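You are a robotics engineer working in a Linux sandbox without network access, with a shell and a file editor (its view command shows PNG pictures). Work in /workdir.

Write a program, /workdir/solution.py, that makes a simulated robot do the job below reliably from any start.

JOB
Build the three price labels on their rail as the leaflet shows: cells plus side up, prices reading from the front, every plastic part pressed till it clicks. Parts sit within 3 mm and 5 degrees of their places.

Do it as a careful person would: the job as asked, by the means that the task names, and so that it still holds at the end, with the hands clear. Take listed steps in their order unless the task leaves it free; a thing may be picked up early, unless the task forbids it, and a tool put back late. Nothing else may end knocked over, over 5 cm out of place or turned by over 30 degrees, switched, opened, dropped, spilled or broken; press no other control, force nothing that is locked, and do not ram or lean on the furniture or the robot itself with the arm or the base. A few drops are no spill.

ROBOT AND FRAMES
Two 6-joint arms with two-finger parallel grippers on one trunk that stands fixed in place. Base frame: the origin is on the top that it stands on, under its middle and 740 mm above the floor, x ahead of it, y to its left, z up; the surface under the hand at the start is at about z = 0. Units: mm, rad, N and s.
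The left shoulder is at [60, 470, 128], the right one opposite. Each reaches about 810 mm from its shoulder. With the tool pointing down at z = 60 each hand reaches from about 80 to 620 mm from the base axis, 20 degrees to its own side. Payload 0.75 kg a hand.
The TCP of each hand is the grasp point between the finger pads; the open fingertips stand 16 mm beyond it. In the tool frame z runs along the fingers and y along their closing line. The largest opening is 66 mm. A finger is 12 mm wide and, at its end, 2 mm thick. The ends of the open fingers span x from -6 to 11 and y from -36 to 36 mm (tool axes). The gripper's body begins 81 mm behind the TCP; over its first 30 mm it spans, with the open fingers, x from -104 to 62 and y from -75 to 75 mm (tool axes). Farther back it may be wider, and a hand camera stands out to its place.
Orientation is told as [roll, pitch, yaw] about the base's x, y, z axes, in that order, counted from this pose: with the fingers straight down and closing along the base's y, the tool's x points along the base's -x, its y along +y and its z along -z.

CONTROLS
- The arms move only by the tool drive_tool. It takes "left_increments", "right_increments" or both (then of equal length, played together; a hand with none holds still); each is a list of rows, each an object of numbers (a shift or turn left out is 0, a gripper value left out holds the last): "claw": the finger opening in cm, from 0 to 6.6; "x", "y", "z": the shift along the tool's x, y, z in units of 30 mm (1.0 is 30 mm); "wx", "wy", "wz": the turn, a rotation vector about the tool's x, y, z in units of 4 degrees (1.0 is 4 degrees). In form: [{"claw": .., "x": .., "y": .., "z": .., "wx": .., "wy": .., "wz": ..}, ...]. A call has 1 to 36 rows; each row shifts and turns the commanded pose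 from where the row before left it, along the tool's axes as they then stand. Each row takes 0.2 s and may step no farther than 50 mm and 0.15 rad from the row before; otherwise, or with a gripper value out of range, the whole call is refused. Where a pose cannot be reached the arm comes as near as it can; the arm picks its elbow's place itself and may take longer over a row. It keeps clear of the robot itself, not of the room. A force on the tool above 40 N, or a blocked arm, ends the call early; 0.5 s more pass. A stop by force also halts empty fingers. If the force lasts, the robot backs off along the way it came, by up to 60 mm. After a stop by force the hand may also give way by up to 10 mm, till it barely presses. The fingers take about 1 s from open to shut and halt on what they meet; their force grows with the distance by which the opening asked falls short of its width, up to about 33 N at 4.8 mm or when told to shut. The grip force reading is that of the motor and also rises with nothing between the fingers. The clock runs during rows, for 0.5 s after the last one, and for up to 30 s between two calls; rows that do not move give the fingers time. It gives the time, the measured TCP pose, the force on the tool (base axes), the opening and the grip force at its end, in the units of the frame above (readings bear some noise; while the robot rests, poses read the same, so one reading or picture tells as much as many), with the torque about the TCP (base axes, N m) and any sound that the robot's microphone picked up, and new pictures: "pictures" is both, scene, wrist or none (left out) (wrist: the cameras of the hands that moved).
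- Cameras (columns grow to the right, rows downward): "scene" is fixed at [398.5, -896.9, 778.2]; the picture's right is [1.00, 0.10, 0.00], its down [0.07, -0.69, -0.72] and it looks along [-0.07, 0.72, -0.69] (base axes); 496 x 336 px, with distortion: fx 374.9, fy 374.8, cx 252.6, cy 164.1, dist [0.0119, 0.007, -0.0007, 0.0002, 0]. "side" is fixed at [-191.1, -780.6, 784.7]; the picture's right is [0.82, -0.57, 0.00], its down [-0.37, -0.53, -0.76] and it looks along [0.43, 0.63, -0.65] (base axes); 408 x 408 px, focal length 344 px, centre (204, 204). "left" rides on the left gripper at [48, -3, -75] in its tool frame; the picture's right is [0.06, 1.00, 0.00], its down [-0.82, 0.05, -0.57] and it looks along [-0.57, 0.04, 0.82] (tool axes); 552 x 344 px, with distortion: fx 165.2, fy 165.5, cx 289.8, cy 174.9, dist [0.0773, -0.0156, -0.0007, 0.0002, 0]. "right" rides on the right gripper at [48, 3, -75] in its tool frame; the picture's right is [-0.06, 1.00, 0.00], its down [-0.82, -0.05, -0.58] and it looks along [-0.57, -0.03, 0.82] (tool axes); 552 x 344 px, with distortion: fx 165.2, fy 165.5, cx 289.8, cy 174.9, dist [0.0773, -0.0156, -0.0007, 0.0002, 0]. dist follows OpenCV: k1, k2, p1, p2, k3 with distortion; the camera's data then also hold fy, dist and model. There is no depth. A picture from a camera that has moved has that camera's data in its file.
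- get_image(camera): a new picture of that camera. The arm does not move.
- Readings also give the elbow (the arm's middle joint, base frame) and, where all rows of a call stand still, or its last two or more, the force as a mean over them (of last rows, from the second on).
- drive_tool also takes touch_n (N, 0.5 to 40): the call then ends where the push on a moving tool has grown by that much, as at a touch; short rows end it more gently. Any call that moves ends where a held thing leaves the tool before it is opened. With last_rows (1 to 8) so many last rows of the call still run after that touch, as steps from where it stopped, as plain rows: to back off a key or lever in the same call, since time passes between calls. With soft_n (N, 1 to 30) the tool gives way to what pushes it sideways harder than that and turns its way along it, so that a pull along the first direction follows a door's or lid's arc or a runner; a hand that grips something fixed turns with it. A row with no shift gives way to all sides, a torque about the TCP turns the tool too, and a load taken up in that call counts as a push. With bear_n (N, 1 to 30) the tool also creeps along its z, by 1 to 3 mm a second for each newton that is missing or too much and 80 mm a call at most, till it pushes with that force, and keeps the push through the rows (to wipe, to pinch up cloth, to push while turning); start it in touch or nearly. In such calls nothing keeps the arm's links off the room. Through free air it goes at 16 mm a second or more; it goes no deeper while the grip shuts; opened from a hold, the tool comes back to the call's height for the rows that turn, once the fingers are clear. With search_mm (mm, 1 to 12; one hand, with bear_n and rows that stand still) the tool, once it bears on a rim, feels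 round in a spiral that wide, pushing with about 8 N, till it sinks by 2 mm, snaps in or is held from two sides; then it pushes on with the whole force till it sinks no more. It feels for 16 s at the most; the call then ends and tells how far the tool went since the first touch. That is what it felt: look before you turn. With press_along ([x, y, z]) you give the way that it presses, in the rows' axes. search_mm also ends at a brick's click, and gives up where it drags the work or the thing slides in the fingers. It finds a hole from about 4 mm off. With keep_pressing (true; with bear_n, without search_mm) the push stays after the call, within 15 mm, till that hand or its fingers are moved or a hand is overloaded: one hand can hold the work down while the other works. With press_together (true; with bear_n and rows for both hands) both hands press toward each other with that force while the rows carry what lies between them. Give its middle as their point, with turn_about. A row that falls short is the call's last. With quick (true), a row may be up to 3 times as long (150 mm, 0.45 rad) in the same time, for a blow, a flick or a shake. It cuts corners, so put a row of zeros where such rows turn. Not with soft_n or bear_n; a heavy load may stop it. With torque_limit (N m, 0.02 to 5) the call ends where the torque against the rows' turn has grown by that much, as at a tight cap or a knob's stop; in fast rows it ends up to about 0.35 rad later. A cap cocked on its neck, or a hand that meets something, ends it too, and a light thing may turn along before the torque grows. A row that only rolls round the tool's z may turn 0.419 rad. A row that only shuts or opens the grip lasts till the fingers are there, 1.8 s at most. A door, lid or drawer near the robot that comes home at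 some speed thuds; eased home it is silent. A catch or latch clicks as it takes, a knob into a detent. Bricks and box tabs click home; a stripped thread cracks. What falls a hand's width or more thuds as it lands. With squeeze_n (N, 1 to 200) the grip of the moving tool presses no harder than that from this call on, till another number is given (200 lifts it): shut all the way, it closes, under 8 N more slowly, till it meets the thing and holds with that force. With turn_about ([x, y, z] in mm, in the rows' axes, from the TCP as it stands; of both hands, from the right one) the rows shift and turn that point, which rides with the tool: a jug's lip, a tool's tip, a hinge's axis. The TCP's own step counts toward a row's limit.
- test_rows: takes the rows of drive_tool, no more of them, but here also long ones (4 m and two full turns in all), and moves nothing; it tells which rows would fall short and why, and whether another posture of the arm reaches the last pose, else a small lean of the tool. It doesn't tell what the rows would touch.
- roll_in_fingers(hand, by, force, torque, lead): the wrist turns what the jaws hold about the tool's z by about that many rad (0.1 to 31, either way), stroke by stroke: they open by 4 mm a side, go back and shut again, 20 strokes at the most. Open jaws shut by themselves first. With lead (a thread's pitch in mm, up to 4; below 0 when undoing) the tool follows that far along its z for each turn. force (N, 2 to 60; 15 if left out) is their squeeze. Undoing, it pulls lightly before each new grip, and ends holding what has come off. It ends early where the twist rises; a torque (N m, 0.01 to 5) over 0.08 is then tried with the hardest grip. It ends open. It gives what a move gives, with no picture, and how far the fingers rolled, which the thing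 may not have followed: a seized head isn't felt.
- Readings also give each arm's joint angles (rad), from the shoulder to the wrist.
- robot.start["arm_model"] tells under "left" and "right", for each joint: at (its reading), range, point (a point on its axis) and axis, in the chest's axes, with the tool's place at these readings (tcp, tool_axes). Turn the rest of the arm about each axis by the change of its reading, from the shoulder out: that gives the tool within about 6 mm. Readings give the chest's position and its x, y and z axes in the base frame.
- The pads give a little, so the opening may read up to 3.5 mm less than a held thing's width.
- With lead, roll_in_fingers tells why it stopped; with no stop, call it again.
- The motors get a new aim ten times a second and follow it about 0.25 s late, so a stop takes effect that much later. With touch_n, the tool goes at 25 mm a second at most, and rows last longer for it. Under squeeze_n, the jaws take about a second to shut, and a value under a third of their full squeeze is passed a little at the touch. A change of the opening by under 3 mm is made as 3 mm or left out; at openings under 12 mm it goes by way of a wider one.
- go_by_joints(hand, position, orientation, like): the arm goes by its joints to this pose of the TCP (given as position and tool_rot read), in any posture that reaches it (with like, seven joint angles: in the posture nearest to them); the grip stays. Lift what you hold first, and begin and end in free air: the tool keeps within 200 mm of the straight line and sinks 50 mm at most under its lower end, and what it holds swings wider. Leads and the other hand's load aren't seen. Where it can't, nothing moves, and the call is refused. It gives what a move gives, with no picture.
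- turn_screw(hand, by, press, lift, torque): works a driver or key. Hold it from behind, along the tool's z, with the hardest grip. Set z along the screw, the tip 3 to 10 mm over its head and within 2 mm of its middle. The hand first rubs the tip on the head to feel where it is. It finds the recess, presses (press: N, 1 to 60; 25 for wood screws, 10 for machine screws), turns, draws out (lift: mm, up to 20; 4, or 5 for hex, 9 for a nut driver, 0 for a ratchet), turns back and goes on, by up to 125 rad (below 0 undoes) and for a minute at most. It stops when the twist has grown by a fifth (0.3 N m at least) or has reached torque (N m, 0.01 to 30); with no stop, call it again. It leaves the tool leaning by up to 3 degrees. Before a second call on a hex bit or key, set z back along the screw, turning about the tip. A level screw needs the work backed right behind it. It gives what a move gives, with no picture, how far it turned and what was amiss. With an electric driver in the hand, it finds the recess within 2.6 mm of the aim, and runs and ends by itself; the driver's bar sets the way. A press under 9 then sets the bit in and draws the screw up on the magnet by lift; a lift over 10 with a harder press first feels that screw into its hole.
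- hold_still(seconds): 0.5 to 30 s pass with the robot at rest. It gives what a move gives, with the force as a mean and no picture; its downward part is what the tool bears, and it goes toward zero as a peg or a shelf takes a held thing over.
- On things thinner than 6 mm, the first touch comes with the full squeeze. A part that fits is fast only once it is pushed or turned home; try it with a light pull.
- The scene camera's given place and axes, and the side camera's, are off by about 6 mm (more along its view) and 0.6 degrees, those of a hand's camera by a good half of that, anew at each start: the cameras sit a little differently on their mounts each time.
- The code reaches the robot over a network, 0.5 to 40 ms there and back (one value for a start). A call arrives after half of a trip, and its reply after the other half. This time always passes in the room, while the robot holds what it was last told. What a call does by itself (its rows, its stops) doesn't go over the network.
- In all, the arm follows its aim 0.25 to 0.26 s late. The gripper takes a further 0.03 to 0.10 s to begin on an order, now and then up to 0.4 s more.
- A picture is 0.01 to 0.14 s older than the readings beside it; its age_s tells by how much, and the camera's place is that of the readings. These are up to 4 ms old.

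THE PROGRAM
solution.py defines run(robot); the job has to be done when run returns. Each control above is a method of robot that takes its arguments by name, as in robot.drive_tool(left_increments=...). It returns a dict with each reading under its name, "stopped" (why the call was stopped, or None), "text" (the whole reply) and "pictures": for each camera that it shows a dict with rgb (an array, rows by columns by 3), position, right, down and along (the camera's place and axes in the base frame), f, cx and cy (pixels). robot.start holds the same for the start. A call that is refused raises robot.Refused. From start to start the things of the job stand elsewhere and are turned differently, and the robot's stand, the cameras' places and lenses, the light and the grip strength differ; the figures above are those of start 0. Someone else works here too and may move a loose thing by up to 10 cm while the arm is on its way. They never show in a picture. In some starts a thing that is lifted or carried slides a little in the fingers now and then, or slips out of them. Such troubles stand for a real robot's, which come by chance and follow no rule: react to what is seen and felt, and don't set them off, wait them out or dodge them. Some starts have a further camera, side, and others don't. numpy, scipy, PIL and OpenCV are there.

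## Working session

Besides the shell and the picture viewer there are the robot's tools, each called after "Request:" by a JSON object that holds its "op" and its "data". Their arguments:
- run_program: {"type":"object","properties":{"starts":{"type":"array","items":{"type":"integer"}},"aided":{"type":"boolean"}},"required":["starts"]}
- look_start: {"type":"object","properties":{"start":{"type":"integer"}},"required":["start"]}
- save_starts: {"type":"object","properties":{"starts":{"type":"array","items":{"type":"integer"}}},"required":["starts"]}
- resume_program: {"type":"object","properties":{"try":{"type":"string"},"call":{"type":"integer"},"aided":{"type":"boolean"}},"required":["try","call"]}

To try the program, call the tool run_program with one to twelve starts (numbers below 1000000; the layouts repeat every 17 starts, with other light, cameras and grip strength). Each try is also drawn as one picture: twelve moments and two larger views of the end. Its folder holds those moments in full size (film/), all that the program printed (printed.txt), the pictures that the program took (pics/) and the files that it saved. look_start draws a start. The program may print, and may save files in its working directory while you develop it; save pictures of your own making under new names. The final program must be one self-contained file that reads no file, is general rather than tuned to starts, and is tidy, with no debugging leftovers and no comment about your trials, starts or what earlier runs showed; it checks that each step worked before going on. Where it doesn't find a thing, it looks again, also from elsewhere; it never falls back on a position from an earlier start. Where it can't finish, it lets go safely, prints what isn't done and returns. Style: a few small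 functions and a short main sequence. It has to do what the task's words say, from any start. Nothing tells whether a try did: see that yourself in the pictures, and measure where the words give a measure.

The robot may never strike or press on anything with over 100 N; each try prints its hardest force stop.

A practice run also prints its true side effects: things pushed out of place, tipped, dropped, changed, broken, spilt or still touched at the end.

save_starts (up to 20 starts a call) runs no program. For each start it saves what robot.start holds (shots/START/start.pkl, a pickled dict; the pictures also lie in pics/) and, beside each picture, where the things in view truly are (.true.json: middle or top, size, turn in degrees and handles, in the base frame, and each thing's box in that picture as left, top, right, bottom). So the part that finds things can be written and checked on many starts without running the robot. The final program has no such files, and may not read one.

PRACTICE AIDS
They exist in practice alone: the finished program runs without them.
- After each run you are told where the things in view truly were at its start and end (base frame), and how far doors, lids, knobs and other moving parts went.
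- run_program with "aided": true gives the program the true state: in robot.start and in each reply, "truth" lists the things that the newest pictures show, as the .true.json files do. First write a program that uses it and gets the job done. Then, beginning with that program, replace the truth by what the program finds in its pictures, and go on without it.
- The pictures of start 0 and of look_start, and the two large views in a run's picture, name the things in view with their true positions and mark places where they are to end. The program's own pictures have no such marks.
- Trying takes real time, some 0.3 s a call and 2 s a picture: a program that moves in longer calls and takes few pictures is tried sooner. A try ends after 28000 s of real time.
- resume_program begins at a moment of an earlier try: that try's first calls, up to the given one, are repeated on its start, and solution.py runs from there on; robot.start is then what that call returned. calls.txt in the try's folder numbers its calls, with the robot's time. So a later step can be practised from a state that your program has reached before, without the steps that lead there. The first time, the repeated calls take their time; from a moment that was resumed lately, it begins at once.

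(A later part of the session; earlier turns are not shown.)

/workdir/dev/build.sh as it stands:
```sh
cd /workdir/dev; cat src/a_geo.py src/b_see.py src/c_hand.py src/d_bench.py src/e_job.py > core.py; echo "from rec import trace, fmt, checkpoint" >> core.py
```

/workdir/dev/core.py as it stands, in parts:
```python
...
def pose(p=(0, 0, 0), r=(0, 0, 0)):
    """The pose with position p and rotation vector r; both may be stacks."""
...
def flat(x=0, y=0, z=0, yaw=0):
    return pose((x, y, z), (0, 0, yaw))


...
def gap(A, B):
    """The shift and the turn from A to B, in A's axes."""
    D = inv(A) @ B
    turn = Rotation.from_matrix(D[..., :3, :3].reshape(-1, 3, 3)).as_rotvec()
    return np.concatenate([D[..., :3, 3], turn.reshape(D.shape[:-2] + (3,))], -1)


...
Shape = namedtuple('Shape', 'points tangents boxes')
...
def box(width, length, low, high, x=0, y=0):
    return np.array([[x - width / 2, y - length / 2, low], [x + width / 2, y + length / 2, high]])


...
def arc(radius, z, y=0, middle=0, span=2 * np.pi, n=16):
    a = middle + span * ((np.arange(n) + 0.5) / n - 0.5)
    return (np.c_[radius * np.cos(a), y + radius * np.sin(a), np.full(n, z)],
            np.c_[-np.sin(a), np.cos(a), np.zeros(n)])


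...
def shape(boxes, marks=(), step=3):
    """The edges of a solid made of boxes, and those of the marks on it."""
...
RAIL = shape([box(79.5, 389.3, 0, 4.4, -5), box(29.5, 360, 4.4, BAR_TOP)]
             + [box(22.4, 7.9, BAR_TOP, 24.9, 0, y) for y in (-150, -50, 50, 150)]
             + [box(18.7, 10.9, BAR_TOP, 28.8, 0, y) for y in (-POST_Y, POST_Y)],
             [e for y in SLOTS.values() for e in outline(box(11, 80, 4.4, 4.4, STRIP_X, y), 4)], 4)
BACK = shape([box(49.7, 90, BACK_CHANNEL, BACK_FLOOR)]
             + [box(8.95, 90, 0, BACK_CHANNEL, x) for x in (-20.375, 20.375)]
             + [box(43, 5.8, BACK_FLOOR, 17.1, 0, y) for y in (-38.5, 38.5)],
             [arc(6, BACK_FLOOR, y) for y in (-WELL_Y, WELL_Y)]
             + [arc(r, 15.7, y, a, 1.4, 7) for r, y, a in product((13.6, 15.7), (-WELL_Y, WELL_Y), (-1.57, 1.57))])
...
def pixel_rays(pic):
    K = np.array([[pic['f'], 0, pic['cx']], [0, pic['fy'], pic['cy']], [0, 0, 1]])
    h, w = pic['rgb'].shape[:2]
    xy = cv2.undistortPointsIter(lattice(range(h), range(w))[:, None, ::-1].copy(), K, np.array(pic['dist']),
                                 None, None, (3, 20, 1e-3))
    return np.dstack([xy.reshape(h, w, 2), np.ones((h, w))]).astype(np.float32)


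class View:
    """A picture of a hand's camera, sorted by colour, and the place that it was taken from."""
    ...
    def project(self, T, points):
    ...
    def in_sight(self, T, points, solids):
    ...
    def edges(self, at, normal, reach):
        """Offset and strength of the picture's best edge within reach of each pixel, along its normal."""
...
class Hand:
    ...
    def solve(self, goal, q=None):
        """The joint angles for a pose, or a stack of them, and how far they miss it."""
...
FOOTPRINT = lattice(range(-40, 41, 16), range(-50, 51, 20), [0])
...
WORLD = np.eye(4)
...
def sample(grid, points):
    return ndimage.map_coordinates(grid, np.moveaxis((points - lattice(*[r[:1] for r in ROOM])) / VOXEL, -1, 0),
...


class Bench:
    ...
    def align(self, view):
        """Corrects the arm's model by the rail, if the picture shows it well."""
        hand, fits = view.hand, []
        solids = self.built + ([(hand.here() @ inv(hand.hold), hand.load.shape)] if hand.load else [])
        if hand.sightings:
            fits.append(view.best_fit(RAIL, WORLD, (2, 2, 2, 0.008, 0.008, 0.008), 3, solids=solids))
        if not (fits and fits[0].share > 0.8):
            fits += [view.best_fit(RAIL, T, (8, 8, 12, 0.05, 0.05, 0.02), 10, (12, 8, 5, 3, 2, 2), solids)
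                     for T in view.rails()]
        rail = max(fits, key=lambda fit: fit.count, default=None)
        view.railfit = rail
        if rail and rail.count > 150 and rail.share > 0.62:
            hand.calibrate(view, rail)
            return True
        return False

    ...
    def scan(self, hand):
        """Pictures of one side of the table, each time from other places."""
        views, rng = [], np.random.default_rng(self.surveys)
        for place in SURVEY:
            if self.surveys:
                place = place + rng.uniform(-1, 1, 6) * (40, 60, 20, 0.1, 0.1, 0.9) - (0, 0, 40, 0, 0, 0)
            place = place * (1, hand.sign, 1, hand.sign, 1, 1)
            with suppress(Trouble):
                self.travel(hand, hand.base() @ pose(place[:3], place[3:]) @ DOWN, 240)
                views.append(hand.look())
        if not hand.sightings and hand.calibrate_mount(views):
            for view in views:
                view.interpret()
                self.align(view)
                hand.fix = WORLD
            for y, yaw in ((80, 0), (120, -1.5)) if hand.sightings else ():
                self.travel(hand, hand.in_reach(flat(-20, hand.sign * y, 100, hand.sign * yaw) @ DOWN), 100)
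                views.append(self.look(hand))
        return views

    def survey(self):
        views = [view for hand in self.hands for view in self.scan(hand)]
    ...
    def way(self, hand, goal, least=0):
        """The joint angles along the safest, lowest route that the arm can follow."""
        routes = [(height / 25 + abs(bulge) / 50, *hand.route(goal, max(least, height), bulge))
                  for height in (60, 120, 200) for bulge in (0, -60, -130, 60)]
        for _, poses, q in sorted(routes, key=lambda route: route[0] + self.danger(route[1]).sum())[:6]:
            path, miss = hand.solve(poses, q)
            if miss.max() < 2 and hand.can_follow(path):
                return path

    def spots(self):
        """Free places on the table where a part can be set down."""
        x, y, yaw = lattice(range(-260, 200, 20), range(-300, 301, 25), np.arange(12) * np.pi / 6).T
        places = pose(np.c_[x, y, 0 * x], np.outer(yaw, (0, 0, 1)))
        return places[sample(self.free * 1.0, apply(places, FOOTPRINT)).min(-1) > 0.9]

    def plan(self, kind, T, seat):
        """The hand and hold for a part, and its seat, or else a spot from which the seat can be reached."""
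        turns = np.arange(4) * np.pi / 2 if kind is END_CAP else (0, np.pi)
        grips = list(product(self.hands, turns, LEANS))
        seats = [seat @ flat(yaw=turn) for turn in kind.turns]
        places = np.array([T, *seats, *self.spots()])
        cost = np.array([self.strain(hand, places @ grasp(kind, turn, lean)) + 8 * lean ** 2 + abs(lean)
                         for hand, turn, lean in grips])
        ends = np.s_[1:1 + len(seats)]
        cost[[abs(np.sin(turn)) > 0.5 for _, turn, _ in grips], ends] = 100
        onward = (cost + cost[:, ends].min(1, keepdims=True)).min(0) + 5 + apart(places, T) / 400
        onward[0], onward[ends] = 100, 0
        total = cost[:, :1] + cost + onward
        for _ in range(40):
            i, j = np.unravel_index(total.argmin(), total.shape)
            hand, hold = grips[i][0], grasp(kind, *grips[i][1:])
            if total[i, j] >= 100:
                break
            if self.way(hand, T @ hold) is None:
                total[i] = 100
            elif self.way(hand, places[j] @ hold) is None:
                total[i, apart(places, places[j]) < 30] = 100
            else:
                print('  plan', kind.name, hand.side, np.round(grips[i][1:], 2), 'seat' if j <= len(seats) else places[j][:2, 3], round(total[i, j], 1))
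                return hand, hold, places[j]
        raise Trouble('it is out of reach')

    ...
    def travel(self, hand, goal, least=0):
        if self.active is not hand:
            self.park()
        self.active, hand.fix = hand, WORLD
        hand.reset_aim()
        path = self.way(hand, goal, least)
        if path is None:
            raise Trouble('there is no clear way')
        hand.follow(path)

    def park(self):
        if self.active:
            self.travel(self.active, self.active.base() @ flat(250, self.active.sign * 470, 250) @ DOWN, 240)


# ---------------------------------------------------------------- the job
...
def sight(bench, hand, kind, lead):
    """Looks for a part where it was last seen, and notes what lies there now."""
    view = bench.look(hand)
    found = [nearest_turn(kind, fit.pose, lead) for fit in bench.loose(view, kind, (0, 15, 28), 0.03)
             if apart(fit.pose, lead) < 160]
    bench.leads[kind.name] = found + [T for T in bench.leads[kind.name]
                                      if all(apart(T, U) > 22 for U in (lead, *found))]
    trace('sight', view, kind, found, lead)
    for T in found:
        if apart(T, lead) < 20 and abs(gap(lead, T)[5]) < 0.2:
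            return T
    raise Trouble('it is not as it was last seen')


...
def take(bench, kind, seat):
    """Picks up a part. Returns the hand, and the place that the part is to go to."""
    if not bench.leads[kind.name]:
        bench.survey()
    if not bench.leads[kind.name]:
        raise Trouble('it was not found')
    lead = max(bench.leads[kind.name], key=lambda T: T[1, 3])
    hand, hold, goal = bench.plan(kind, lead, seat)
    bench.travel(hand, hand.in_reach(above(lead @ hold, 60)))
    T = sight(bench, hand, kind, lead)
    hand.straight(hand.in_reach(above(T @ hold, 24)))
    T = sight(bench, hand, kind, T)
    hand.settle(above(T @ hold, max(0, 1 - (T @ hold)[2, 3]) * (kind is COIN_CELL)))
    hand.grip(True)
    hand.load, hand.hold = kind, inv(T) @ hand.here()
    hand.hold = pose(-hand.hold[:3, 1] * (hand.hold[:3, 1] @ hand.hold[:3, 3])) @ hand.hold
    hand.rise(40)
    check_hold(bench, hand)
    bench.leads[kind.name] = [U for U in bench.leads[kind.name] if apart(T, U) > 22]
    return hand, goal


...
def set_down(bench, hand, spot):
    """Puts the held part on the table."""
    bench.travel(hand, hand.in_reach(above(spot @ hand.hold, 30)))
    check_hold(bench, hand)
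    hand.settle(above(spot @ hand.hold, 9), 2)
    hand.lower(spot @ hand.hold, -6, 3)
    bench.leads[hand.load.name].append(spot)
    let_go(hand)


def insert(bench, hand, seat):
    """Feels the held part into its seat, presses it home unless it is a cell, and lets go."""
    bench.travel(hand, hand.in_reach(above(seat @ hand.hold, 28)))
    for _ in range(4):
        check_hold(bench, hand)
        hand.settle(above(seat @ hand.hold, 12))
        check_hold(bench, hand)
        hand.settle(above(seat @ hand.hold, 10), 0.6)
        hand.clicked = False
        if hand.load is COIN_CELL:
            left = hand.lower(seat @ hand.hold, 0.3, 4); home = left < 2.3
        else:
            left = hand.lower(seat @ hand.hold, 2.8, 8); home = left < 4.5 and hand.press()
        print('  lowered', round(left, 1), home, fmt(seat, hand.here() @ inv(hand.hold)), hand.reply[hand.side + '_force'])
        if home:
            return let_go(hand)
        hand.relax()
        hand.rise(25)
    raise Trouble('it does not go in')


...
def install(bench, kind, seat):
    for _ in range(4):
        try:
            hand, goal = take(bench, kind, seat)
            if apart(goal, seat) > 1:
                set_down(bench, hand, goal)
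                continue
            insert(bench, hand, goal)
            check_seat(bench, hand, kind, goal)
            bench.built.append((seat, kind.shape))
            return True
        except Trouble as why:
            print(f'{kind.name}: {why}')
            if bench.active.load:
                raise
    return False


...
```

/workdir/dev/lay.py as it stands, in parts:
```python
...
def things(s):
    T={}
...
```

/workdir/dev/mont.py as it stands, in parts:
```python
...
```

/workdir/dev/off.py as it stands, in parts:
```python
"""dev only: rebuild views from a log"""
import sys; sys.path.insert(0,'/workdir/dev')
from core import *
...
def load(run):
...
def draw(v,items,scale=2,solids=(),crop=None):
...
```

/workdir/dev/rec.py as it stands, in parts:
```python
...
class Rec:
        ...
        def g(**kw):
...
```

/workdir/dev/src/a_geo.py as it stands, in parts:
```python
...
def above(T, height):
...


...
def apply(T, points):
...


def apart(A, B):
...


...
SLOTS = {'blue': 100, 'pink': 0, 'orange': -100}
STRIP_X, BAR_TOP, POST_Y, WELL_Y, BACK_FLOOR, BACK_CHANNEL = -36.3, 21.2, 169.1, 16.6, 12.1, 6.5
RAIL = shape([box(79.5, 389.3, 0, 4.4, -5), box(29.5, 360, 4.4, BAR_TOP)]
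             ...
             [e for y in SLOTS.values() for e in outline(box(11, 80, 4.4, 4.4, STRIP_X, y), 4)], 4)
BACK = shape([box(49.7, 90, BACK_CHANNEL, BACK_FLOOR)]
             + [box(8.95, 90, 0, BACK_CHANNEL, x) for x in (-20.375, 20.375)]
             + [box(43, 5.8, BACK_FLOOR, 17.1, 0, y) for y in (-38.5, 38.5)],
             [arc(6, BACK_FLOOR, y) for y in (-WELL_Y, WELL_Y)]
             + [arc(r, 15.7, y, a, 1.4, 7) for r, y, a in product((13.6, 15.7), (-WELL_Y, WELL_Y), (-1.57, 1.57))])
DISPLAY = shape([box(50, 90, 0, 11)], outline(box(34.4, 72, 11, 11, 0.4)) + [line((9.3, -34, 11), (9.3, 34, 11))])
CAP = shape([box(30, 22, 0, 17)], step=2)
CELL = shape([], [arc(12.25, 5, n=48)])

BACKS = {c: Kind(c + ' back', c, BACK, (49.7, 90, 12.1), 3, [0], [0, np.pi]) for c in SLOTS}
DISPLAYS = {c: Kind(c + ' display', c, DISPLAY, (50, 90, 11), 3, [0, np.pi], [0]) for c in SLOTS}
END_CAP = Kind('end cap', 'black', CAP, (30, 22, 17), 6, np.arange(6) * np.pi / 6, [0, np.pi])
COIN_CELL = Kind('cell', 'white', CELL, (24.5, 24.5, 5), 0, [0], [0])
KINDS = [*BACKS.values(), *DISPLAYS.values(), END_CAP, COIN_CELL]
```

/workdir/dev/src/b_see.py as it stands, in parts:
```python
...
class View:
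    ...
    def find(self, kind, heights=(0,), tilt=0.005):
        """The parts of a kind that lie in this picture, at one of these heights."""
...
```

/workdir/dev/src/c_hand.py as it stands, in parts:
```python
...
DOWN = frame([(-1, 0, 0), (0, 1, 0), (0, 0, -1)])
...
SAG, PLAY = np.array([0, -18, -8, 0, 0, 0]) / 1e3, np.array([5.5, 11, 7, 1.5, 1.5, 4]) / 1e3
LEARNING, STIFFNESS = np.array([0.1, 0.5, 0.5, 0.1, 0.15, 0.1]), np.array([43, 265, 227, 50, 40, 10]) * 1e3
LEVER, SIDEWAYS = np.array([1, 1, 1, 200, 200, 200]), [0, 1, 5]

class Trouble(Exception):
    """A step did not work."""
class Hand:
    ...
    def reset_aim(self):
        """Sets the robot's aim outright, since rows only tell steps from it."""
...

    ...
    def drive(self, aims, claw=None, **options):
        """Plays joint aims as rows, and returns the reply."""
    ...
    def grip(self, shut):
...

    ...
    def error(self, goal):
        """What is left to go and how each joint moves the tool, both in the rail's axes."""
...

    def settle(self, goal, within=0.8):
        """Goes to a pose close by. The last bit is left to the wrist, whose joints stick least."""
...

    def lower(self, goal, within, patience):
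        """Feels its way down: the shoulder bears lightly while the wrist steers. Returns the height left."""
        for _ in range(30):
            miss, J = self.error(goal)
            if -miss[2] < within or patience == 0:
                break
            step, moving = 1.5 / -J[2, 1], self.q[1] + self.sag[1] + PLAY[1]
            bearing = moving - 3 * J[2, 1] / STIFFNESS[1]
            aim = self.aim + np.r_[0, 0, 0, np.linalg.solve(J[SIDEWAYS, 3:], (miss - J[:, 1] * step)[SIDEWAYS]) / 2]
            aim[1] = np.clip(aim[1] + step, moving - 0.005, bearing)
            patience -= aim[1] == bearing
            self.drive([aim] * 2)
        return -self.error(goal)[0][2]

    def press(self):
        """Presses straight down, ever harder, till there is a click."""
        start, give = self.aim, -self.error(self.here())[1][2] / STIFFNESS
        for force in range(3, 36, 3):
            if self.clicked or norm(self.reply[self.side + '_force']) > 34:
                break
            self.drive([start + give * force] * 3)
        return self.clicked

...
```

View /workdir/runs/020_start0/film.png

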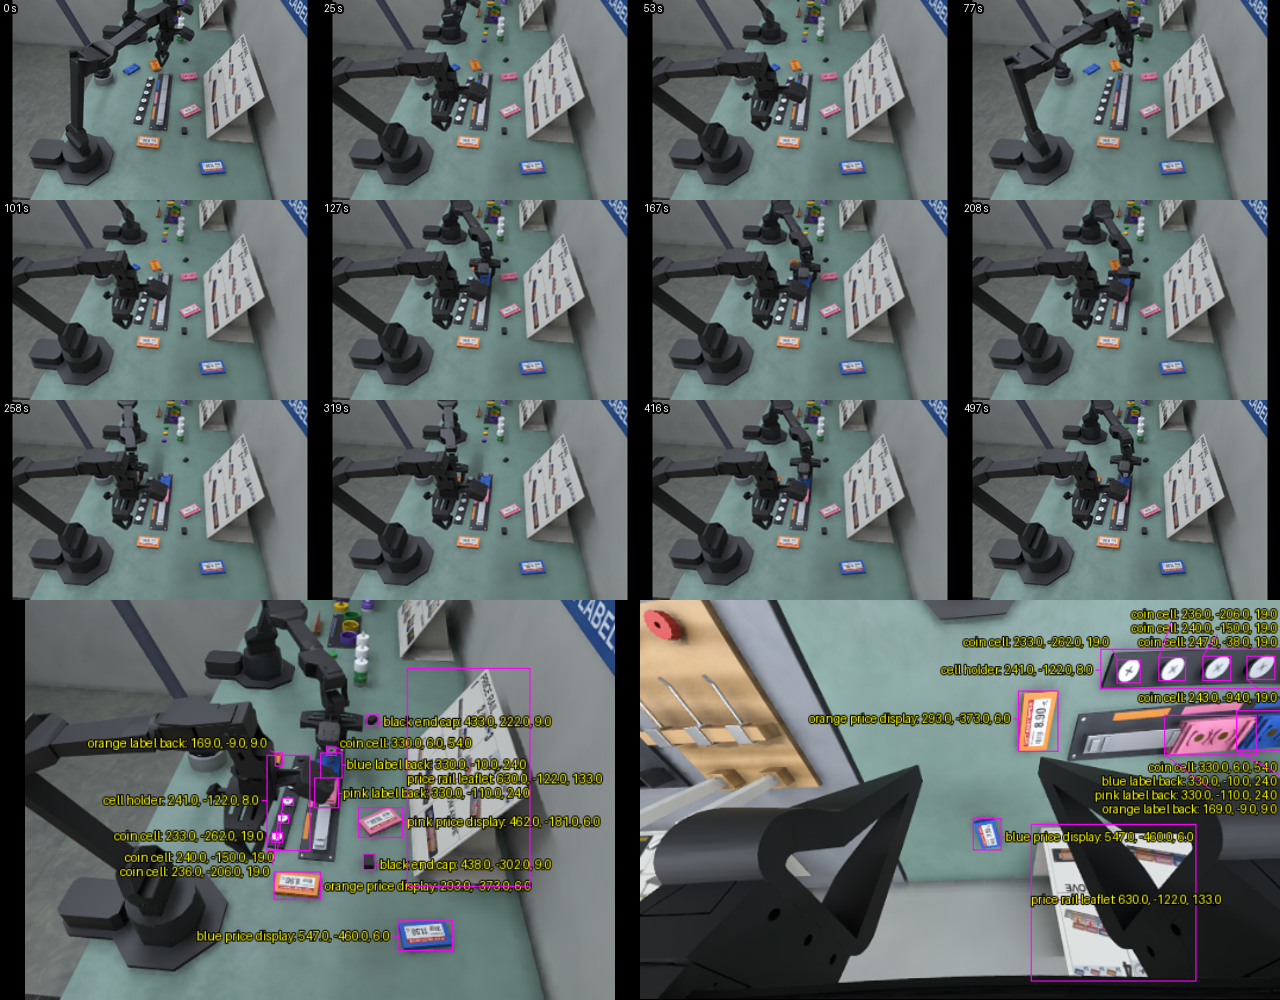

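```bash
cd /workdir; cat > dev/v2.py <<'E'
import pickle,sys,numpy as np
np.set_printoptions(precision=2,suppress=True,linewidth=200)
st,log=pickle.load(open(f'runs/{sys.argv[1]}/log.pkl','rb'))
a,b=int(sys.argv[2]),int(sys.argv[3]); s=sys.argv[4] if len(sys.argv)>4 else 'left'
off=int(sys.argv[5]) if len(sys.argv)>5 else 0
for i,(n,kw,r) in list(enumerate(log,1+off))[a-1-off:b-off]:
    if n=='test_rows': continue
    rows=kw.get(s+'_increments',[])
    d=np.array([sum(x.get(k,0) for x in rows)*30 for k in 'xyz'])
    print(i,n[:5],len(rows),'cmd',d,'pos',np.array(r[s+'_position']),'F',np.array(r[s+'_force']),r[s+'_grip_width'],r.get('heard',''),r['stopped'] or '')
E
python dev/v2.py 020_start0 483 500; python dev/v2.py 020_start0 527 540; python dev/v2.py 020_start0 548 566;  python dev/v2.py 020_start0 220 280 | cut -c1-100
```

```text
483 drive 1 cmd [ 0. -0.  0.] pos [329.5   4.6  55.9] F [ 4.  -5.9  0.2] 23.0  
484 drive 4 cmd [-0.11 -0.38  1.82] pos [328.6   5.3  56.3] F [-3.1  5.8 -0.5] 23.0  
485 drive 4 cmd [ 0.17 -0.47  0.84] pos [328.    5.5  54.6] F [-1.8  3.7 -1.5] 23.0  
486 drive 2 cmd [-0.11  0.71  0.05] pos [329.1   3.8  54.3] F [ 2.5 -4.4 -0.2] 23.0  
487 drive 2 cmd [ 0.5  -0.32  0.26] pos [328.7   4.4  53.1] F [ 3.1 -6.6 -0.3] 23.0  
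488 drive 4 cmd [-0.48 -0.3  -0.05] pos [328.8   4.7  54.1] F [ 0.5 -0.8 -0.2] 23.0  
489 drive 2 cmd [0.26 0.02 3.15] pos [328.8   3.9  54.1] F [ 0.  -0.1  0.2] 23.0  
490 drive 2 cmd [0.45 0.07 1.51] pos [328.8   4.   53.9] F [ 0.5 -2.7  2. ] 23.0  
491 drive 2 cmd [0.4  0.07 1.51] pos [328.3   6.3  52.8] F [-4.5  6.  -0.2] 23.0  
492 drive 2 cmd [-0.75  0.32  1.51] pos [328.4   5.2  52.6] F [-2.4  3.7  1. ] 23.0  
493 drive 2 cmd [-0.2   0.27  1.51] pos [328.7   4.8  50.8] F [-2.5  4.3  0.5] 23.0  
494 drive 2 cmd [-0.02  0.13  1.51] pos [328.7   4.6  50. ] F [-2.2  4.2  0.6] 23.0  
495 drive 2 cmd [0.07 0.13 1.49] pos [329.1   4.5  49. ] F [-2.5  4.5  0.4] 23.0  
496 drive 2 cmd [ 0.07 -0.04  1.16] pos [329.3   4.2  48.8] F [-0.5  0.2  1.8] 23.0  
497 drive 2 cmd [ 0.11 -0.1   0.3 ] pos [329.2   4.3  48.7] F [-0.3  1.2  1.8] 23.0  
498 drive 2 cmd [ 0.02 -0.04  0.01] pos [329.    5.1  47.2] F [-4.   6.8  1.5] 23.0  
499 drive 4 cmd [ 0.07 -0.17 -6.67] pos [328.6   5.5  47.3] F [-2.1  3.9  0. ] 23.0  
500 drive 6 cmd [  0.59  -1.32 -25.17] pos [328.1   6.   68.5] F [ 3.4 -4.2 -1.4] 23.0  
527 drive 1 cmd [ 0. -0.  0.] pos [329.1   5.3  55.9] F [ 0.5 -0.7 -0.2] 23.0  
528 drive 4 cmd [-0.1   0.5   1.63] pos [328.7   4.3  55.8] F [-1.6  0.8 -1.2] 23.0  
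529 drive 4 cmd [ 0.41 -0.3   1.01] pos [329.3   5.8  54.1] F [-0.9  1.9 -0.9] 23.0  
530 drive 2 cmd [-0.59  0.19 -0.02] pos [329.2   4.4  54. ] F [ 1.4 -0.1  0.3] 23.0  
531 drive 2 cmd [ 0.47 -0.01  3.18] pos [329.1   4.1  54. ] F [ 0.6 -1.7 -0.2] 23.0  
532 drive 2 cmd [0.4  0.09 1.51] pos [328.8   4.5  53.9] F [-1.3  1.4 -0.3] 23.0  
533 drive 2 cmd [0.2  0.24 1.51] pos [328.8   4.6  53.9] F [-2.6  3.7  0.5] 23.0  
534 drive 2 cmd [0.15 0.24 1.51] pos [329.1   4.2  53.8] F [-1.1  2.6  1.7] 23.0  
535 drive 2 cmd [0.35 0.09 1.51] pos [328.7   6.   51.4] F [-3.   5.3  0.1] 23.0  
536 drive 2 cmd [-0.64  0.32  0.83] pos [328.8   6.1  50.6] F [-4.7  8.2 -1.1] 23.0  
537 drive 2 cmd [-0.66  0.27  1.15] pos [330.    5.2  50.5] F [-3.2  5.9 -0.4] 23.0  
538 drive 2 cmd [-0.32 -0.3   0.29] pos [330.6   3.8  50.3] F [-1.1  3.2  0.7] 23.0  
539 drive 2 cmd [ 0.4  -0.6   0.52] pos [329.3   4.3  49.7] F [-1.8  3.2  0.5] 23.0  
540 drive 4 cmd [-0.35 -0.11 -7.61] pos [329.6   4.2  49.7] F [ 1.3 -2.1 -0.2] 23.0  
548 drive 1 cmd [ 0. -0.  0.] pos [329.4   4.5  56.9] F [-1.2  1.4  0.2] 23.0  
549 drive 4 cmd [-0.27 -0.13  1.89] pos [329.3   4.4  54.7] F [-1.7  0.9 -0.8] 23.0  
550 drive 2 cmd [ 0.38 -0.11  3.38] pos [329.8   3.6  54.1] F [ 2.7 -4.8  1.1] 23.0  
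551 drive 2 cmd [ 0.54 -0.29  1.51] pos [329.7   3.8  54. ] F [ 0.7 -1.7  1.3] 23.0  
552 drive 2 cmd [ 0.44 -0.24  1.51] pos [328.2   4.2  53.8] F [-1.1  0.6  0.3] 23.0  
553 drive 2 cmd [0.23 0.51 1.51] pos [328.    6.   50.9] F [-5.2  7.3 -0.8] 23.0  
554 drive 2 cmd [-0.7   0.62  1.52] pos [328.3   5.5  49.4] F [-5.3  8.   0.1] 23.0  
555 drive 2 cmd [-0.48  0.48  1.52] pos [329.7   3.   47.6] F [ 1.4 -3.2  3.2] 23.0  
556 drive 2 cmd [ 0.75 -0.21  1.51] pos [329.7   3.2  47.4] F [ 1.6 -4.2  3.9] 23.0  
557 drive 2 cmd [ 0.64 -0.21  1.51] pos [329.5   4.4  47.4] F [-2.9  4.2  0.2] 23.0  
558 drive 2 cmd [ 0.04 -0.11  1.51] pos [329.6   4.4  47.3] F [ 0.4 -0.6  5.6] 23.0  
559 drive 2 cmd [ 0.04 -0.16  1.51] pos [329.6   4.4  47.3] F [ 0.4 -3.3  7.5] 23.0  
560 drive 2 cmd [-0.03 -0.13  0.95] pos [329.6   4.4  47.3] F [-3.9  6.2  3.5] 23.0  
561 drive 2 cmd [-0.13 -0.1   0.13] pos [329.5   4.4  47.3] F [-4.1  7.1  3.5] 23.0  
562 drive 2 cmd [-0.15 -0.05  0.04] pos [329.6   4.4  47.3] F [ 0.7 -0.7  8.2] 23.0  
563 drive 2 cmd [-0.15 -0.09  0.03] pos [329.6   4.4  47.3] F [ 0.9 -0.9  9.1] 23.0  
564 drive 4 cmd [ -1.44   0.67 -10.58] pos [329.3   4.8  47.9] F [-3.   6.4 -0.4] 23.0  
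565 drive 6 cmd [  0.35  -1.36 -25.68] pos [329.6   4.7  68.1] F [ 1.3 -0.8 -0.8] 23.0  
220 drive 1 cmd [ 0. -0.  0.] pos [167.9  -9.8  51.2] F [-0.8  1.6 -0.6] 49.1  
221 drive 6 cmd [-0.62  0.81 20.87] pos [170.1 -10.2  30.7] F [-0.2  2.   0.7] 49.1  
222 drive 2 cmd [ 0.85 -0.08  3.86] pos [170.2 -11.1  30.4] F [0.3 0.6 0.9] 49.1  
223 drive 2 cmd [ 0.83 -0.07  1.51] pos [170.  -11.1  30.3] F [-0.8  0.1  1.2] 49.1  
224 drive 2 cmd [0.82 0.02 1.51] pos [169.9 -10.   29.1] F [-0.2  3.1  1.2] 49.1  
225 drive 2 cmd [0.25 0.07 1.51] pos [169.9 -10.1  28.5] F [0.2 1.  2.6] 49.1  
226 drive 2 cmd [0.3  0.08 1.51] pos [170.7  -9.5  26.7] F [-0.3  0.8  1.4] 49.1  
227 drive 2 cmd [-0.02 -0.32  1.51] pos [170.7  -9.3  25. ] F [-0.1  1.4  1.2] 49.1  
228 drive 2 cmd [-0.13 -0.31  1.52] pos [170.6  -8.6  23.3] F [-0.1  5.5  3.2] 49.1  
229 drive 2 cmd [-0.49 -0.26  1.52] pos [169.6 -10.5  23.1] F [ 0.6 -1.8  3. ] 49.1  
230 drive 2 cmd [0.45 0.26 1.51] pos [169.6 -10.6  23. ] F [-0.6  1.4  5.7] 49.1  
231 drive 2 cmd [0.32 0.28 0.58] pos [169.4 -10.1  23.1] F [-2.   4.6  4.1] 49.1  
232 drive 2 cmd [-0.03  0.38  0.13] pos [169.5 -10.1  23.2] F [-1.5  0.7  6. ] 49.1  
233 drive 2 cmd [0.   0.31 0.33] pos [169.5 -10.2  23.1] F [-0.8  2.3  5.8] 49.1  
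234 drive 4 cmd [-3.01 -0.53 -9.44] pos [169.2 -10.   23.2] F [ 0.4  1.5 -1.1] 49.1  
235 drive 7 cmd [0. 0. 0.] pos [169.7 -10.   23.3] F [ 0.2  0.9 -0.2] 65.9  
236 drive 8 cmd [  0.46  -1.14 -45.5 ] pos [169.4  -9.3  64.5] F [ 0.5  0.3 -1.6] 65.9  
```

```bash
cd /workdir; python - <<'E'
import cv2,pickle,numpy as np
r='runs/020_start0/'
a=pickle.load(open(r+'t0548.pkl','rb')); b=pickle.load(open(r+'t0524.pkl','rb')); c=pickle.load(open(r+'t0142.pkl','rb'))
ims=[cv2.resize(x[6]['rgb'][60:260,190:390,::-1],None,fx=3,fy=3,interpolation=cv2.INTER_CUBIC) for x in (a,b)]
cv2.imwrite('v/a.png',np.hstack(ims))
np.set_printoptions(precision=2,suppress=True)
print(a[-1]); print(b[-1])
E
ls start0/pics; cat start0/pics/000_scene.json | head -50
```

```text
[[ 0.    1.    0.    0.03]
 [ 1.   -0.    0.   -1.21]
 [ 0.    0.   -1.   -1.39]
 [ 0.    0.    0.    1.  ]]
[[ 0.    1.    0.    0.02]
 [ 1.   -0.    0.   -1.2 ]
 [ 0.    0.   -1.   -1.43]
 [ 0.    0.    0.    1.  ]]
000_left.json
000_left.png
000_right.json
000_right.png
000_scene.json
000_scene.png
000_side.json
000_side.png
{"position": [398.5, -896.9, 778.2], "right": [0.9952, 0.0977, 0.0], "down": [0.0679, -0.6916, -0.7191], "along": [-0.0703, 0.7157, -0.6949], "f": 374.9, "cx": 252.6, "cy": 164.1, "fy": 374.8, "dist": [0.0119, 0.007, -0.0007, 0.0002, 0], "model": "radial", "age_s": 0.094}
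```

View /workdir/v/a.png

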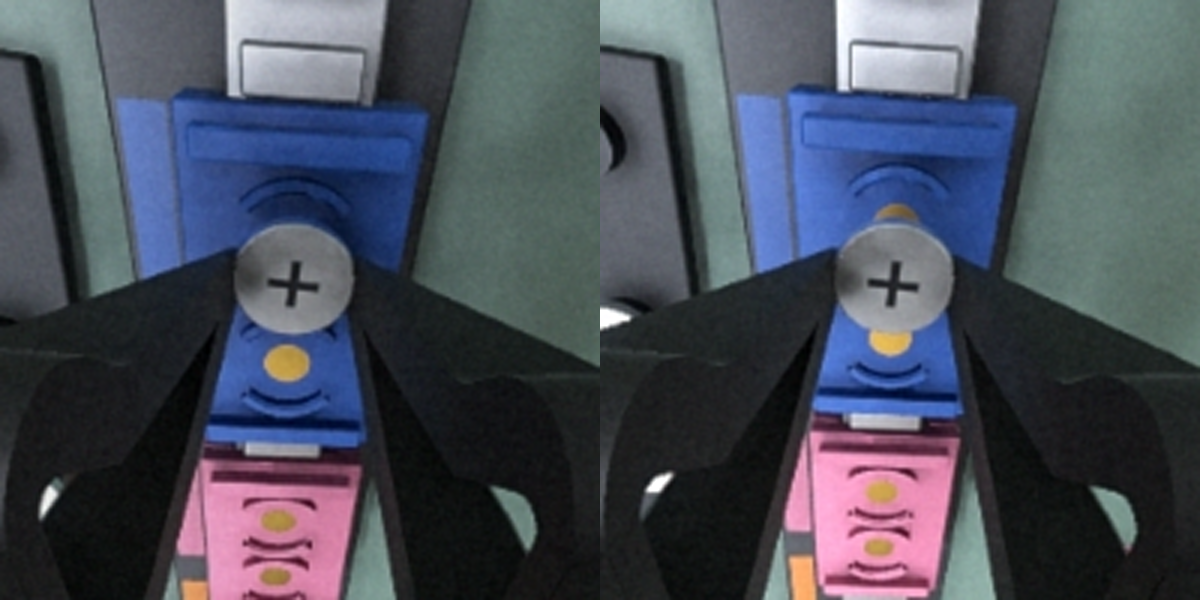

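```bash
cd /workdir; cat dev/off.py | head -60; cat > dev/tv.py <<'E'
"""dev: views from trace pickles"""
import pickle,types,numpy as np,sys
sys.path.insert(0,'/workdir/dev')
import core
from core import *
np.set_printoptions(precision=2,suppress=True,linewidth=200)
R={}
def load(path):
    tag,kind,found,ref,place,opening,pic,side,mount,table,hold=pickle.load(open(path,'rb'))
    if pic['f'] not in R: R[pic['f']]=pixel_rays(pic)
    h=types.SimpleNamespace(q=None,opening=opening,mount=mount,table=table,rays=R[pic['f']],side=side,hold=hold,tool=lambda q:place@inv(mount))
    v=View(h,pic); v.tag,v.kind,v.found,v.ref=tag,kind,found,ref
    return v
def parfit(make,p0,names,obs,sig,iters=4,reach=2):
    """obs: (view, T, solids, doubt). Fits shape parameters and a small pose change per observation."""
    p=np.array(p0,float); Ts=[o[1] for o in obs]
    for it in range(iters):
        m=make(*p); ms=[make(*(p+d)) for d in np.eye(len(p))*1e-3]
        n=len(p)+6*len(obs); H=np.zeros((n,n)); g=np.zeros(n); res=[]
        for k,(v,T0,solids,doubt) in enumerate(obs):
            T=Ts[k]; at=v.project(T,m.points); al=v.project(T,m.points+m.tangents*.1)-at
            use=v.in_sight(T,m.points,[(T,m),*solids])&(norm(al,axis=1)>.015)
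            if use.sum()<10: continue
            nr=al[use,::-1]*(-1,1)/norm(al[use],axis=1)[:,None]; off,st=v.edges(at[use],nr,reach); P=m.points[use]
            base=(at[use]*nr).sum(1); J=np.zeros((use.sum(),n))
            for i,mm in enumerate(ms): J[:,i]=((v.project(T,mm.points[use])*nr).sum(1)-base)/1e-3
            sl=np.array([((v.project(T,P+d)*nr).sum(1)-base)/.01 for d in np.eye(3)*.01]).T
            s=slice(len(p)+6*k,len(p)+6*k+6); J[:,s]=np.c_[sl,np.cross(P,sl)]
            w=np.minimum(st/20,1)/(1+(off/.4)**2); H+=J.T@(J*w[:,None]); g+=J.T@(w*off); res+=list(off[st>8])
            H[s,s]+=np.diag(1/np.square(doubt)); g[s]-=gap(T0,T)/np.square(doubt)
        H[:len(p),:len(p)]+=np.diag(1/np.square(sig)); g[:len(p)]-=(p-p0)/np.square(sig)
        d=np.linalg.solve(H+1e-9*np.eye(n),g); p+=d[:len(p)]
        Ts=[T@pose(e[:3],e[3:]) for T,e in zip(Ts,d[len(p):].reshape(-1,6))]
    print('median resid',np.median(np.abs(res)),len(res)); sd=np.sqrt(np.diag(inv(H+1e-9*np.eye(n))))
    print(' '.join('%s=%.2f(%.2f)'%x for x in zip(names,p,sd)))
    return p,Ts
E
cat > dev/v3.py <<'E'
from tv import *
import glob,off
def make(w,l,ch,fl,rw,rl,rt,ry,gz,gr,wy,ri,ro,wz,z0):
    s=shape([box(w,l,ch,fl)]+[box(8.95,l,0,ch,x) for x in (-(w-8.95)/2,(w-8.95)/2)]+[box(rw,rl,fl,rt,0,y) for y in (-ry,ry)],
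      [arc(gr,gz,y) for y in (-wy,wy)]+[arc(r,wz,y,a,1.3,7) for r,y,a in product((ri,ro),(-wy,wy),(-1.57,1.57))])
    return Shape(s.points+(0,0,z0),s.tangents,[b+(0,0,z0) for b in s.boxes])
obs=[]
for n in (142,191,209,211,216,470,472,477,481,483,501,524,548,284,286):
    v=load(glob.glob('/workdir/runs/020_start0/t%04d.pkl'%n)[0])
    held=[(v.found[0],shape([box(25,25,0,5)]) if v.kind=='cell' else BACK)] if v.tag=='hold' else []
    for y in (100,0) if n>190 else (100,):
        T=flat(0,y,14.7)
        if norm(v.place[:3,3]-T[:3,3])<260: obs.append((v,T,held+[(np.eye(4),RAIL)],(.5,.5,.1,.003,.003,.005)))
print(len(obs))
for fl,rt,wz in ((12.1,17.1,15.7),(13,18.5,16.5),(13.5,18.5,17.3)):
  p,Ts=parfit(make,[49.7,90,6.5,fl,43,5.8,rt,38.5,fl,6,16.6,13.6,15.7,wz,0],'w l ch fl rw rl rt ry gz gr wy ri ro wz z0'.split(),obs,[1]*15,5)
print(np.mean([gap(o[1],T) for o,T in zip(obs,Ts)],0))
v=obs[0][0]; cv2.imwrite('/workdir/v/a.png',off.draw(v,[(Ts[0],make(*p),(0,255,0))],4,[(Ts[0],make(*p))])[150:800,700:1600])
E
cd dev; python v3.py; grep -o '"name": "blue label back"[^}]*' ../shots/0/pics/*scene.true.json | head -2
```

```text
"""dev only: rebuild views from a log"""
import sys; sys.path.insert(0,'/workdir/dev')
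from core import *
import pickle, time
from mont import mont
np.set_printoptions(precision=2,suppress=True,linewidth=200)
class Fake:
    def __init__(s,st): s.start=st
def load(run):
    st,log=pickle.load(open(f'/workdir/runs/{run}/log.pkl','rb'))[:2]
    H={s:Hand(Fake(st),s) for s in ('left','right')}; V=[]
    for i,(n,kw,r) in enumerate(log):
        for s in H:
            if s in r.get('pictures',{}) and n!='get_image':
                H[s].note(r); v=View(H[s],r['pictures'][s]); v.call=i+1; V.append(v)
    return H,V,log
def masks(v):
    im=(v.rgb[...,::-1]*0.5).astype(np.uint8)
    for k,c in dict(table=(0,110,0),blue=(255,100,0),pink=(220,120,255),orange=(0,160,255),black=(90,0,90),white=(255,255,255)).items(): im[v.masks[k]]=c
    im[~v.clear]=(v.rgb[...,::-1][~v.clear]*0.7+(60,0,0)).astype(np.uint8)
    return im
def draw(v,items,scale=2,solids=(),crop=None):
    im=cv2.resize(np.ascontiguousarray(v.pic['rgb'][...,::-1]).astype(np.uint8),None,fx=scale,fy=scale,interpolation=cv2.INTER_CUBIC)
    for T,m,col in items:
        ok=v.in_sight(T,m.points,[(T,m),*solids])
        for u in (v.project(T,m.points[ok])+.5)*scale-.5: cv2.circle(im,(int(u[0]*16),int(u[1]*16)),10,col,-1,cv2.LINE_AA,4)
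    if crop: im=cv2.getRectSubPix(im,crop,tuple(map(float,v.project(items[0][0],items[0][1].points).mean(0)*scale)))
    return im
25
median resid 0.16349300742149353 4871
w=49.42(0.08) l=89.78(0.12) ch=6.03(0.32) fl=12.01(0.12) rw=42.70(0.15) rl=5.76(0.06) rt=17.31(0.13) ry=38.39(0.05) gz=12.32(0.14) gr=5.89(0.05) wy=16.54(0.04) ri=13.57(0.07) ro=15.59(0.06) wz=15.69(0.14) z0=0.44(0.15)
median resid 0.15500324964523315 4751
w=49.41(0.08) l=89.72(0.13) ch=6.50(1.00) fl=12.10(0.13) rw=42.73(0.15) rl=5.75(0.06) rt=17.41(0.14) ry=38.37(0.05) gz=12.40(0.14) gr=5.89(0.05) wy=16.52(0.04) ri=13.67(0.07) ro=15.61(0.05) wz=15.93(0.14) z0=0.36(0.15)
median resid 0.1828373521566391 4883
w=49.36(0.08) l=89.79(0.12) ch=6.15(0.34) fl=12.23(0.13) rw=42.72(0.15) rl=5.76(0.06) rt=17.48(0.14) ry=38.36(0.05) gz=12.47(0.14) gr=5.89(0.05) wy=16.50(0.05) ri=13.88(0.08) ro=15.67(0.06) wz=16.27(0.15) z0=0.29(0.16)
[ 0.15  0.09  0.   -0.   -0.    0.  ]
"name": "blue label back", "centre": [129.0, 102.0, 9.0], "size": [90.0, 50.0, 18.0], "yaw": -127.0, "tilt": 0, "foot_top_z": [0.0, 19.0], "box": [185, 106, 215, 127]
```

```bash
cd /workdir; grep -o '"name": "coin cell"[^}]*' shots/0/pics/*scene.true.json | head -1; grep -o '"name": "\(cell holder\|blue price display\|black end cap\|.\{0,12\}rail\)"[^}]*' shots/0/pics/*scene.true.json | head -5; cat > dev/v4.py <<'E'
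from tv import *
import glob,off
def make(r): return shape([],[arc(r,5,n=48)])
for n in (470,472,209,211,216):
    v=load('/workdir/runs/020_start0/t%04d.pkl'%n)
    fs=list(v.find(COIN_CELL,(16,)))
    for f in fs:
        T=flat(*f.pose[:2,3],16.2)
        T=v.fit(CELL,T,(3,3,.01,.001,.001,.001)).pose
        print(n,f.pose[:3,3],round(norm(v.place[:3,3]-T[:3,3])),end=' ')
        parfit(make,[12.25],['r'],[(v,T,[],(3,3,.01,.001,.001,.001))],[1])
E
cd dev; python v4.py | paste - -
```

```text
"name": "coin cell", "centre": [250.0, 18.0, 19.0], "size": [24.0, 24.0, 5.0], "yaw": -94.0, "tilt": 0, "foot_top_z": [16.0, 21.0], "box": [229, 129, 236, 135]
"name": "blue price display", "centre": [547.0, -460.0, 6.0], "size": [90.0, 50.0, 11.0], "yaw": -169.0, "tilt": 0, "foot_top_z": [0.0, 11.0], "box": [313, 269, 359, 294]
"name": "black end cap", "centre": [433.0, 222.0, 9.0], "size": [22.0, 30.0, 17.0], "yaw": 145.0, "tilt": 0, "foot_top_z": [0.0, 17.0], "box": [287, 96, 297, 105]
"name": "black end cap", "centre": [438.0, -302.0, 9.0], "size": [22.0, 30.0, 17.0], "yaw": -175.0, "tilt": 0, "foot_top_z": [0.0, 17.0], "box": [284, 213, 294, 226]
"name": "cell holder", "centre": [241.0, -122.0, 8.0], "size": [320.0, 40.0, 16.0], "yaw": -94.0, "tilt": 0, "foot_top_z": [0.0, 16.0], "box": [203, 130, 239, 210]
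470 [ -97.48 -151.07   15.06] 362 median resid 0.1476229578256607 48	r=11.85(0.40)
470 [-93.88 -94.92  15.18] 313 median resid 0.08562593907117844 48	r=11.79(0.32)
470 [-90.15 -39.56  14.93] 266 median resid 0.05356314778327942 48	r=11.80(0.27)
470 [-86.61  16.21  14.92] 223 median resid 0.04578571021556854 48	r=11.86(0.22)
470 [-83.03  72.35  15.35] 188 median resid 0.03803938440978527 48	r=11.84(0.18)
470 [-79.5  127.99  15.26] 163 median resid 0.04332525655627251 48	r=11.79(0.13)
472 [ -97.44 -151.97   14.57] 345 median resid 0.14051590859889984 48	r=11.86(0.38)
472 [-93.79 -94.15  15.36] 294 median resid 0.19038008898496628 48	r=11.87(0.33)
472 [-90.42 -39.18  15.04] 245 median resid 0.11222782358527184 48	r=11.90(0.26)
472 [-86.86  16.13  14.84] 198 median resid 0.06098879873752594 48	r=11.82(0.20)
472 [-83.26  72.19  15.13] 158 median resid 0.03599473647773266 48	r=11.84(0.15)
472 [-79.82 128.04  15.33] 129 median resid 0.04206728748977184 48	r=11.80(0.11)
209 [ -97.58 -151.93   15.14] 475 median resid 0.22560297697782516 48	r=11.87(0.49)
209 [-93.67 -95.37  15.23] 422 median resid 0.15382777899503708 48	r=12.04(0.40)
209 [-86.67  16.58  15.24] 319 median resid 0.11216334998607635 48	r=11.89(0.31)
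209 [-83.1   72.18  15.1 ] 271 median resid 0.09809507429599762 48	r=11.94(0.26)
209 [-79.44 127.82  15.05] 227 median resid 0.06096898019313812 48	r=11.85(0.22)
211 [-93.83 -95.37  15.05] 408 median resid 0.14501173794269562 48	r=11.88(0.39)
211 [-90.34 -38.76  15.18] 355 median resid 0.13620717823505402 48	r=11.93(0.35)
211 [-86.66  15.97  14.85] 303 median resid 0.11079727858304977 48	r=12.00(0.29)
211 [-83.26  72.63  15.15] 252 median resid 0.1423724964261055 48	r=11.96(0.26)
211 [-79.49 127.36  14.7 ] 204 median resid 0.10923345014452934 48	r=11.87(0.21)
```

```bash
cd /workdir
python - <<'E'
import re
def sub(f,a,b):
    s=open(f).read(); assert s.count(a)==1,(f,a,s.count(a)); open(f,'w').write(s.replace(a,b))
A,B,C,D,E=['dev/src/%s.py'%n for n in 'a_geo b_see c_hand d_bench e_job'.split()]
sub(A,"169.1, 16.6, 12.1, 6.5","169.1, 16.5, 12.4, 6.5")
sub(A,"box(49.7, 90, BACK_CHANNEL","box(49.5, 89.8, BACK_CHANNEL")
sub(A,"box(8.95, 90, 0, BACK_CHANNEL, x) for x in (-20.375, 20.375)","box(9, 89.8, 0, BACK_CHANNEL, x) for x in (-20.25, 20.25)")
sub(A,"box(43, 5.8, BACK_FLOOR, 17.1, 0, y) for y in (-38.5, 38.5)","box(42.7, 5.8, BACK_FLOOR, 17.7, 0, y) for y in (-38.4, 38.4)")
sub(A,"[arc(6, BACK_FLOOR, y)","[arc(5.9, BACK_FLOOR + 0.3, y)")
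sub(A,"arc(r, 15.7, y, a, 1.4, 7) for r, y, a in product((13.6, 15.7)","arc(r, 16.1, y, a, 1.3, 7) for r, y, a in product((13.6, 15.6)")
sub(A,"arc(12.25, 5","arc(11.82, 5")
sub(A,"(49.7, 90, 12.1)","(50, 90, BACK_FLOOR)")
sub(A,"(24.5, 24.5, 5), 0,","(24, 24, 5), 1.3,")
s=open(C).read()
i=s.index("    def lower("); j=s.index("    def press(")
s=s[:i]+'''    def lower(self, goal, within, patience):
        """Feels its way down: the shoulder bears lightly while the wrist steers. Returns the height left."""
        stalls = 0
        for _ in range(40):
            miss, J = self.error(goal)
            if -miss[2] < within or stalls > patience:
                break
            step = (1.5 if norm(miss[:2]) < 1 else 0.5) / -J[2, 1]
            moving = self.q[1] + self.sag[1] + PLAY[1]
            aim = self.aim + np.r_[0, 0, 0, np.linalg.solve(J[SIDEWAYS, 3:], (miss - J[:, 1] * step)[SIDEWAYS]) / 2]
            aim[1] = np.clip(aim[1] + step, moving - 0.003, moving + BEARING)
            stalls = stalls + 1 if aim[1] == moving + BEARING else 0
            self.drive([aim] * 2)
        return -self.error(goal)[0][2]

'''+s[j:]
s=s.replace("LEVER, SIDEWAYS = np.array([1, 1, 1, 200, 200, 200]), [0, 1, 5]","LEVER, SIDEWAYS, BEARING = np.array([1, 1, 1, 200, 200, 200]), [0, 1, 5], 0.013")
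open(C,'w').write(s)
sub(D,"rail.count > 150 and","rail.count > 120 and")
sub(D,'''        routes = [(height''','''        if self.active is not hand:
            self.park()
        routes = [(height''')
sub(D,'''        if self.active is not hand:
            self.park()
        self.active, hand.fix = hand, WORLD
        hand.reset_aim()
        path = self.way(hand, goal, least)
        if path is None:
            raise Trouble('there is no clear way')
''','''        hand.fix = WORLD
        hand.reset_aim()
        path = self.way(hand, goal, least)
        if path is None:
            raise Trouble('there is no clear way')
        self.active = hand
''')
sub(D,'''250) @ DOWN, 240)
''','''250) @ DOWN, 240)
        self.active = None
''')
sub(D,'''        return places[sample(self.free * 1.0, apply(places, FOOTPRINT)).min(-1) > 0.9]''','''        taken = [apart(places, T) < 90 for leads in self.leads.values() for T in leads]
        return places[(sample(self.free * 1.0, apply(places, FOOTPRINT)).min(-1) > 0.9) & ~np.any(taken, 0)]''')
sub(D,"onward[0], onward[ends] = 100, 0","onward[apart(places, T) < 40], onward[ends] = 100, 0")
sub(E,'''    lead = max(bench.leads[kind.name], key=lambda T: T[1, 3])
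''','''    lead = bench.leads[kind.name].pop(np.argmax([T[1, 3] for T in bench.leads[kind.name]]))
''')
sub(E,"hand.settle(above(T @ hold, max(0, 1 - (T @ hold)[2, 3]) * (kind is COIN_CELL)))","hand.settle(T @ hold)")
sub(E,"(0, 15, 28)","(0, 16, 27)")
sub(E,"hand.lower(spot @ hand.hold, -6, 3)","hand.lower(spot @ hand.hold, -6, 0)")
sub(E,"hand.lower(seat @ hand.hold, 0.3, 4); home = left < 2.3","hand.lower(seat @ hand.hold, 0.8, 3); home = left < 2.3")
sub(E,"2.8, 8)","2.8, 4)")
sub(E,"    bench.leads[kind.name] = [U for U in bench.leads[kind.name] if apart(T, U) > 22]\n","")
sub(E,"    hand.grip(True)\n","    hand.grip(True)\n    bench.leads[kind.name] = [U for U in bench.leads[kind.name] if apart(T, U) > 22]\n")
sub(E,"            if bench.active.load:","            if bench.active and bench.active.load:")
E
sh dev/build.sh; cat > dev/v5.py <<'E'
import lay
for s in range(17):
    t=lay.things(s)
    print(s,[ (x['centre'][:2],x['yaw']) for x in t if x['name']=='cell holder'])
E
cd dev; python v5.py | paste - - -
```

```text
0 [([241.0, -122.0], -94.0)]	1 [([200.0, -32.0], -90.0)]	2 []
3 [([167.0, -112.0], -91.0)]	4 [([234.0, 42.0], -100.0)]	5 [([130.0, 22.0], -88.0)]
6 [([261.0, -62.0], -91.0)]	7 [([196.0, -98.0], -83.0)]	8 [([255.0, -152.0], -88.0)]
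9 [([186.0, -117.0], -78.0)]	10 [([216.0, -95.0], -72.0)]	11 [([154.0, -113.0], -78.0)]
12 [([129.0, -66.0], -102.0)]	13 [([178.0, -18.0], -68.0)]	14 [([254.0, 64.0], -95.0)]
15 [([179.0, -31.0], -94.0)]	16 [([203.0, 43.0], -102.0)]	
```

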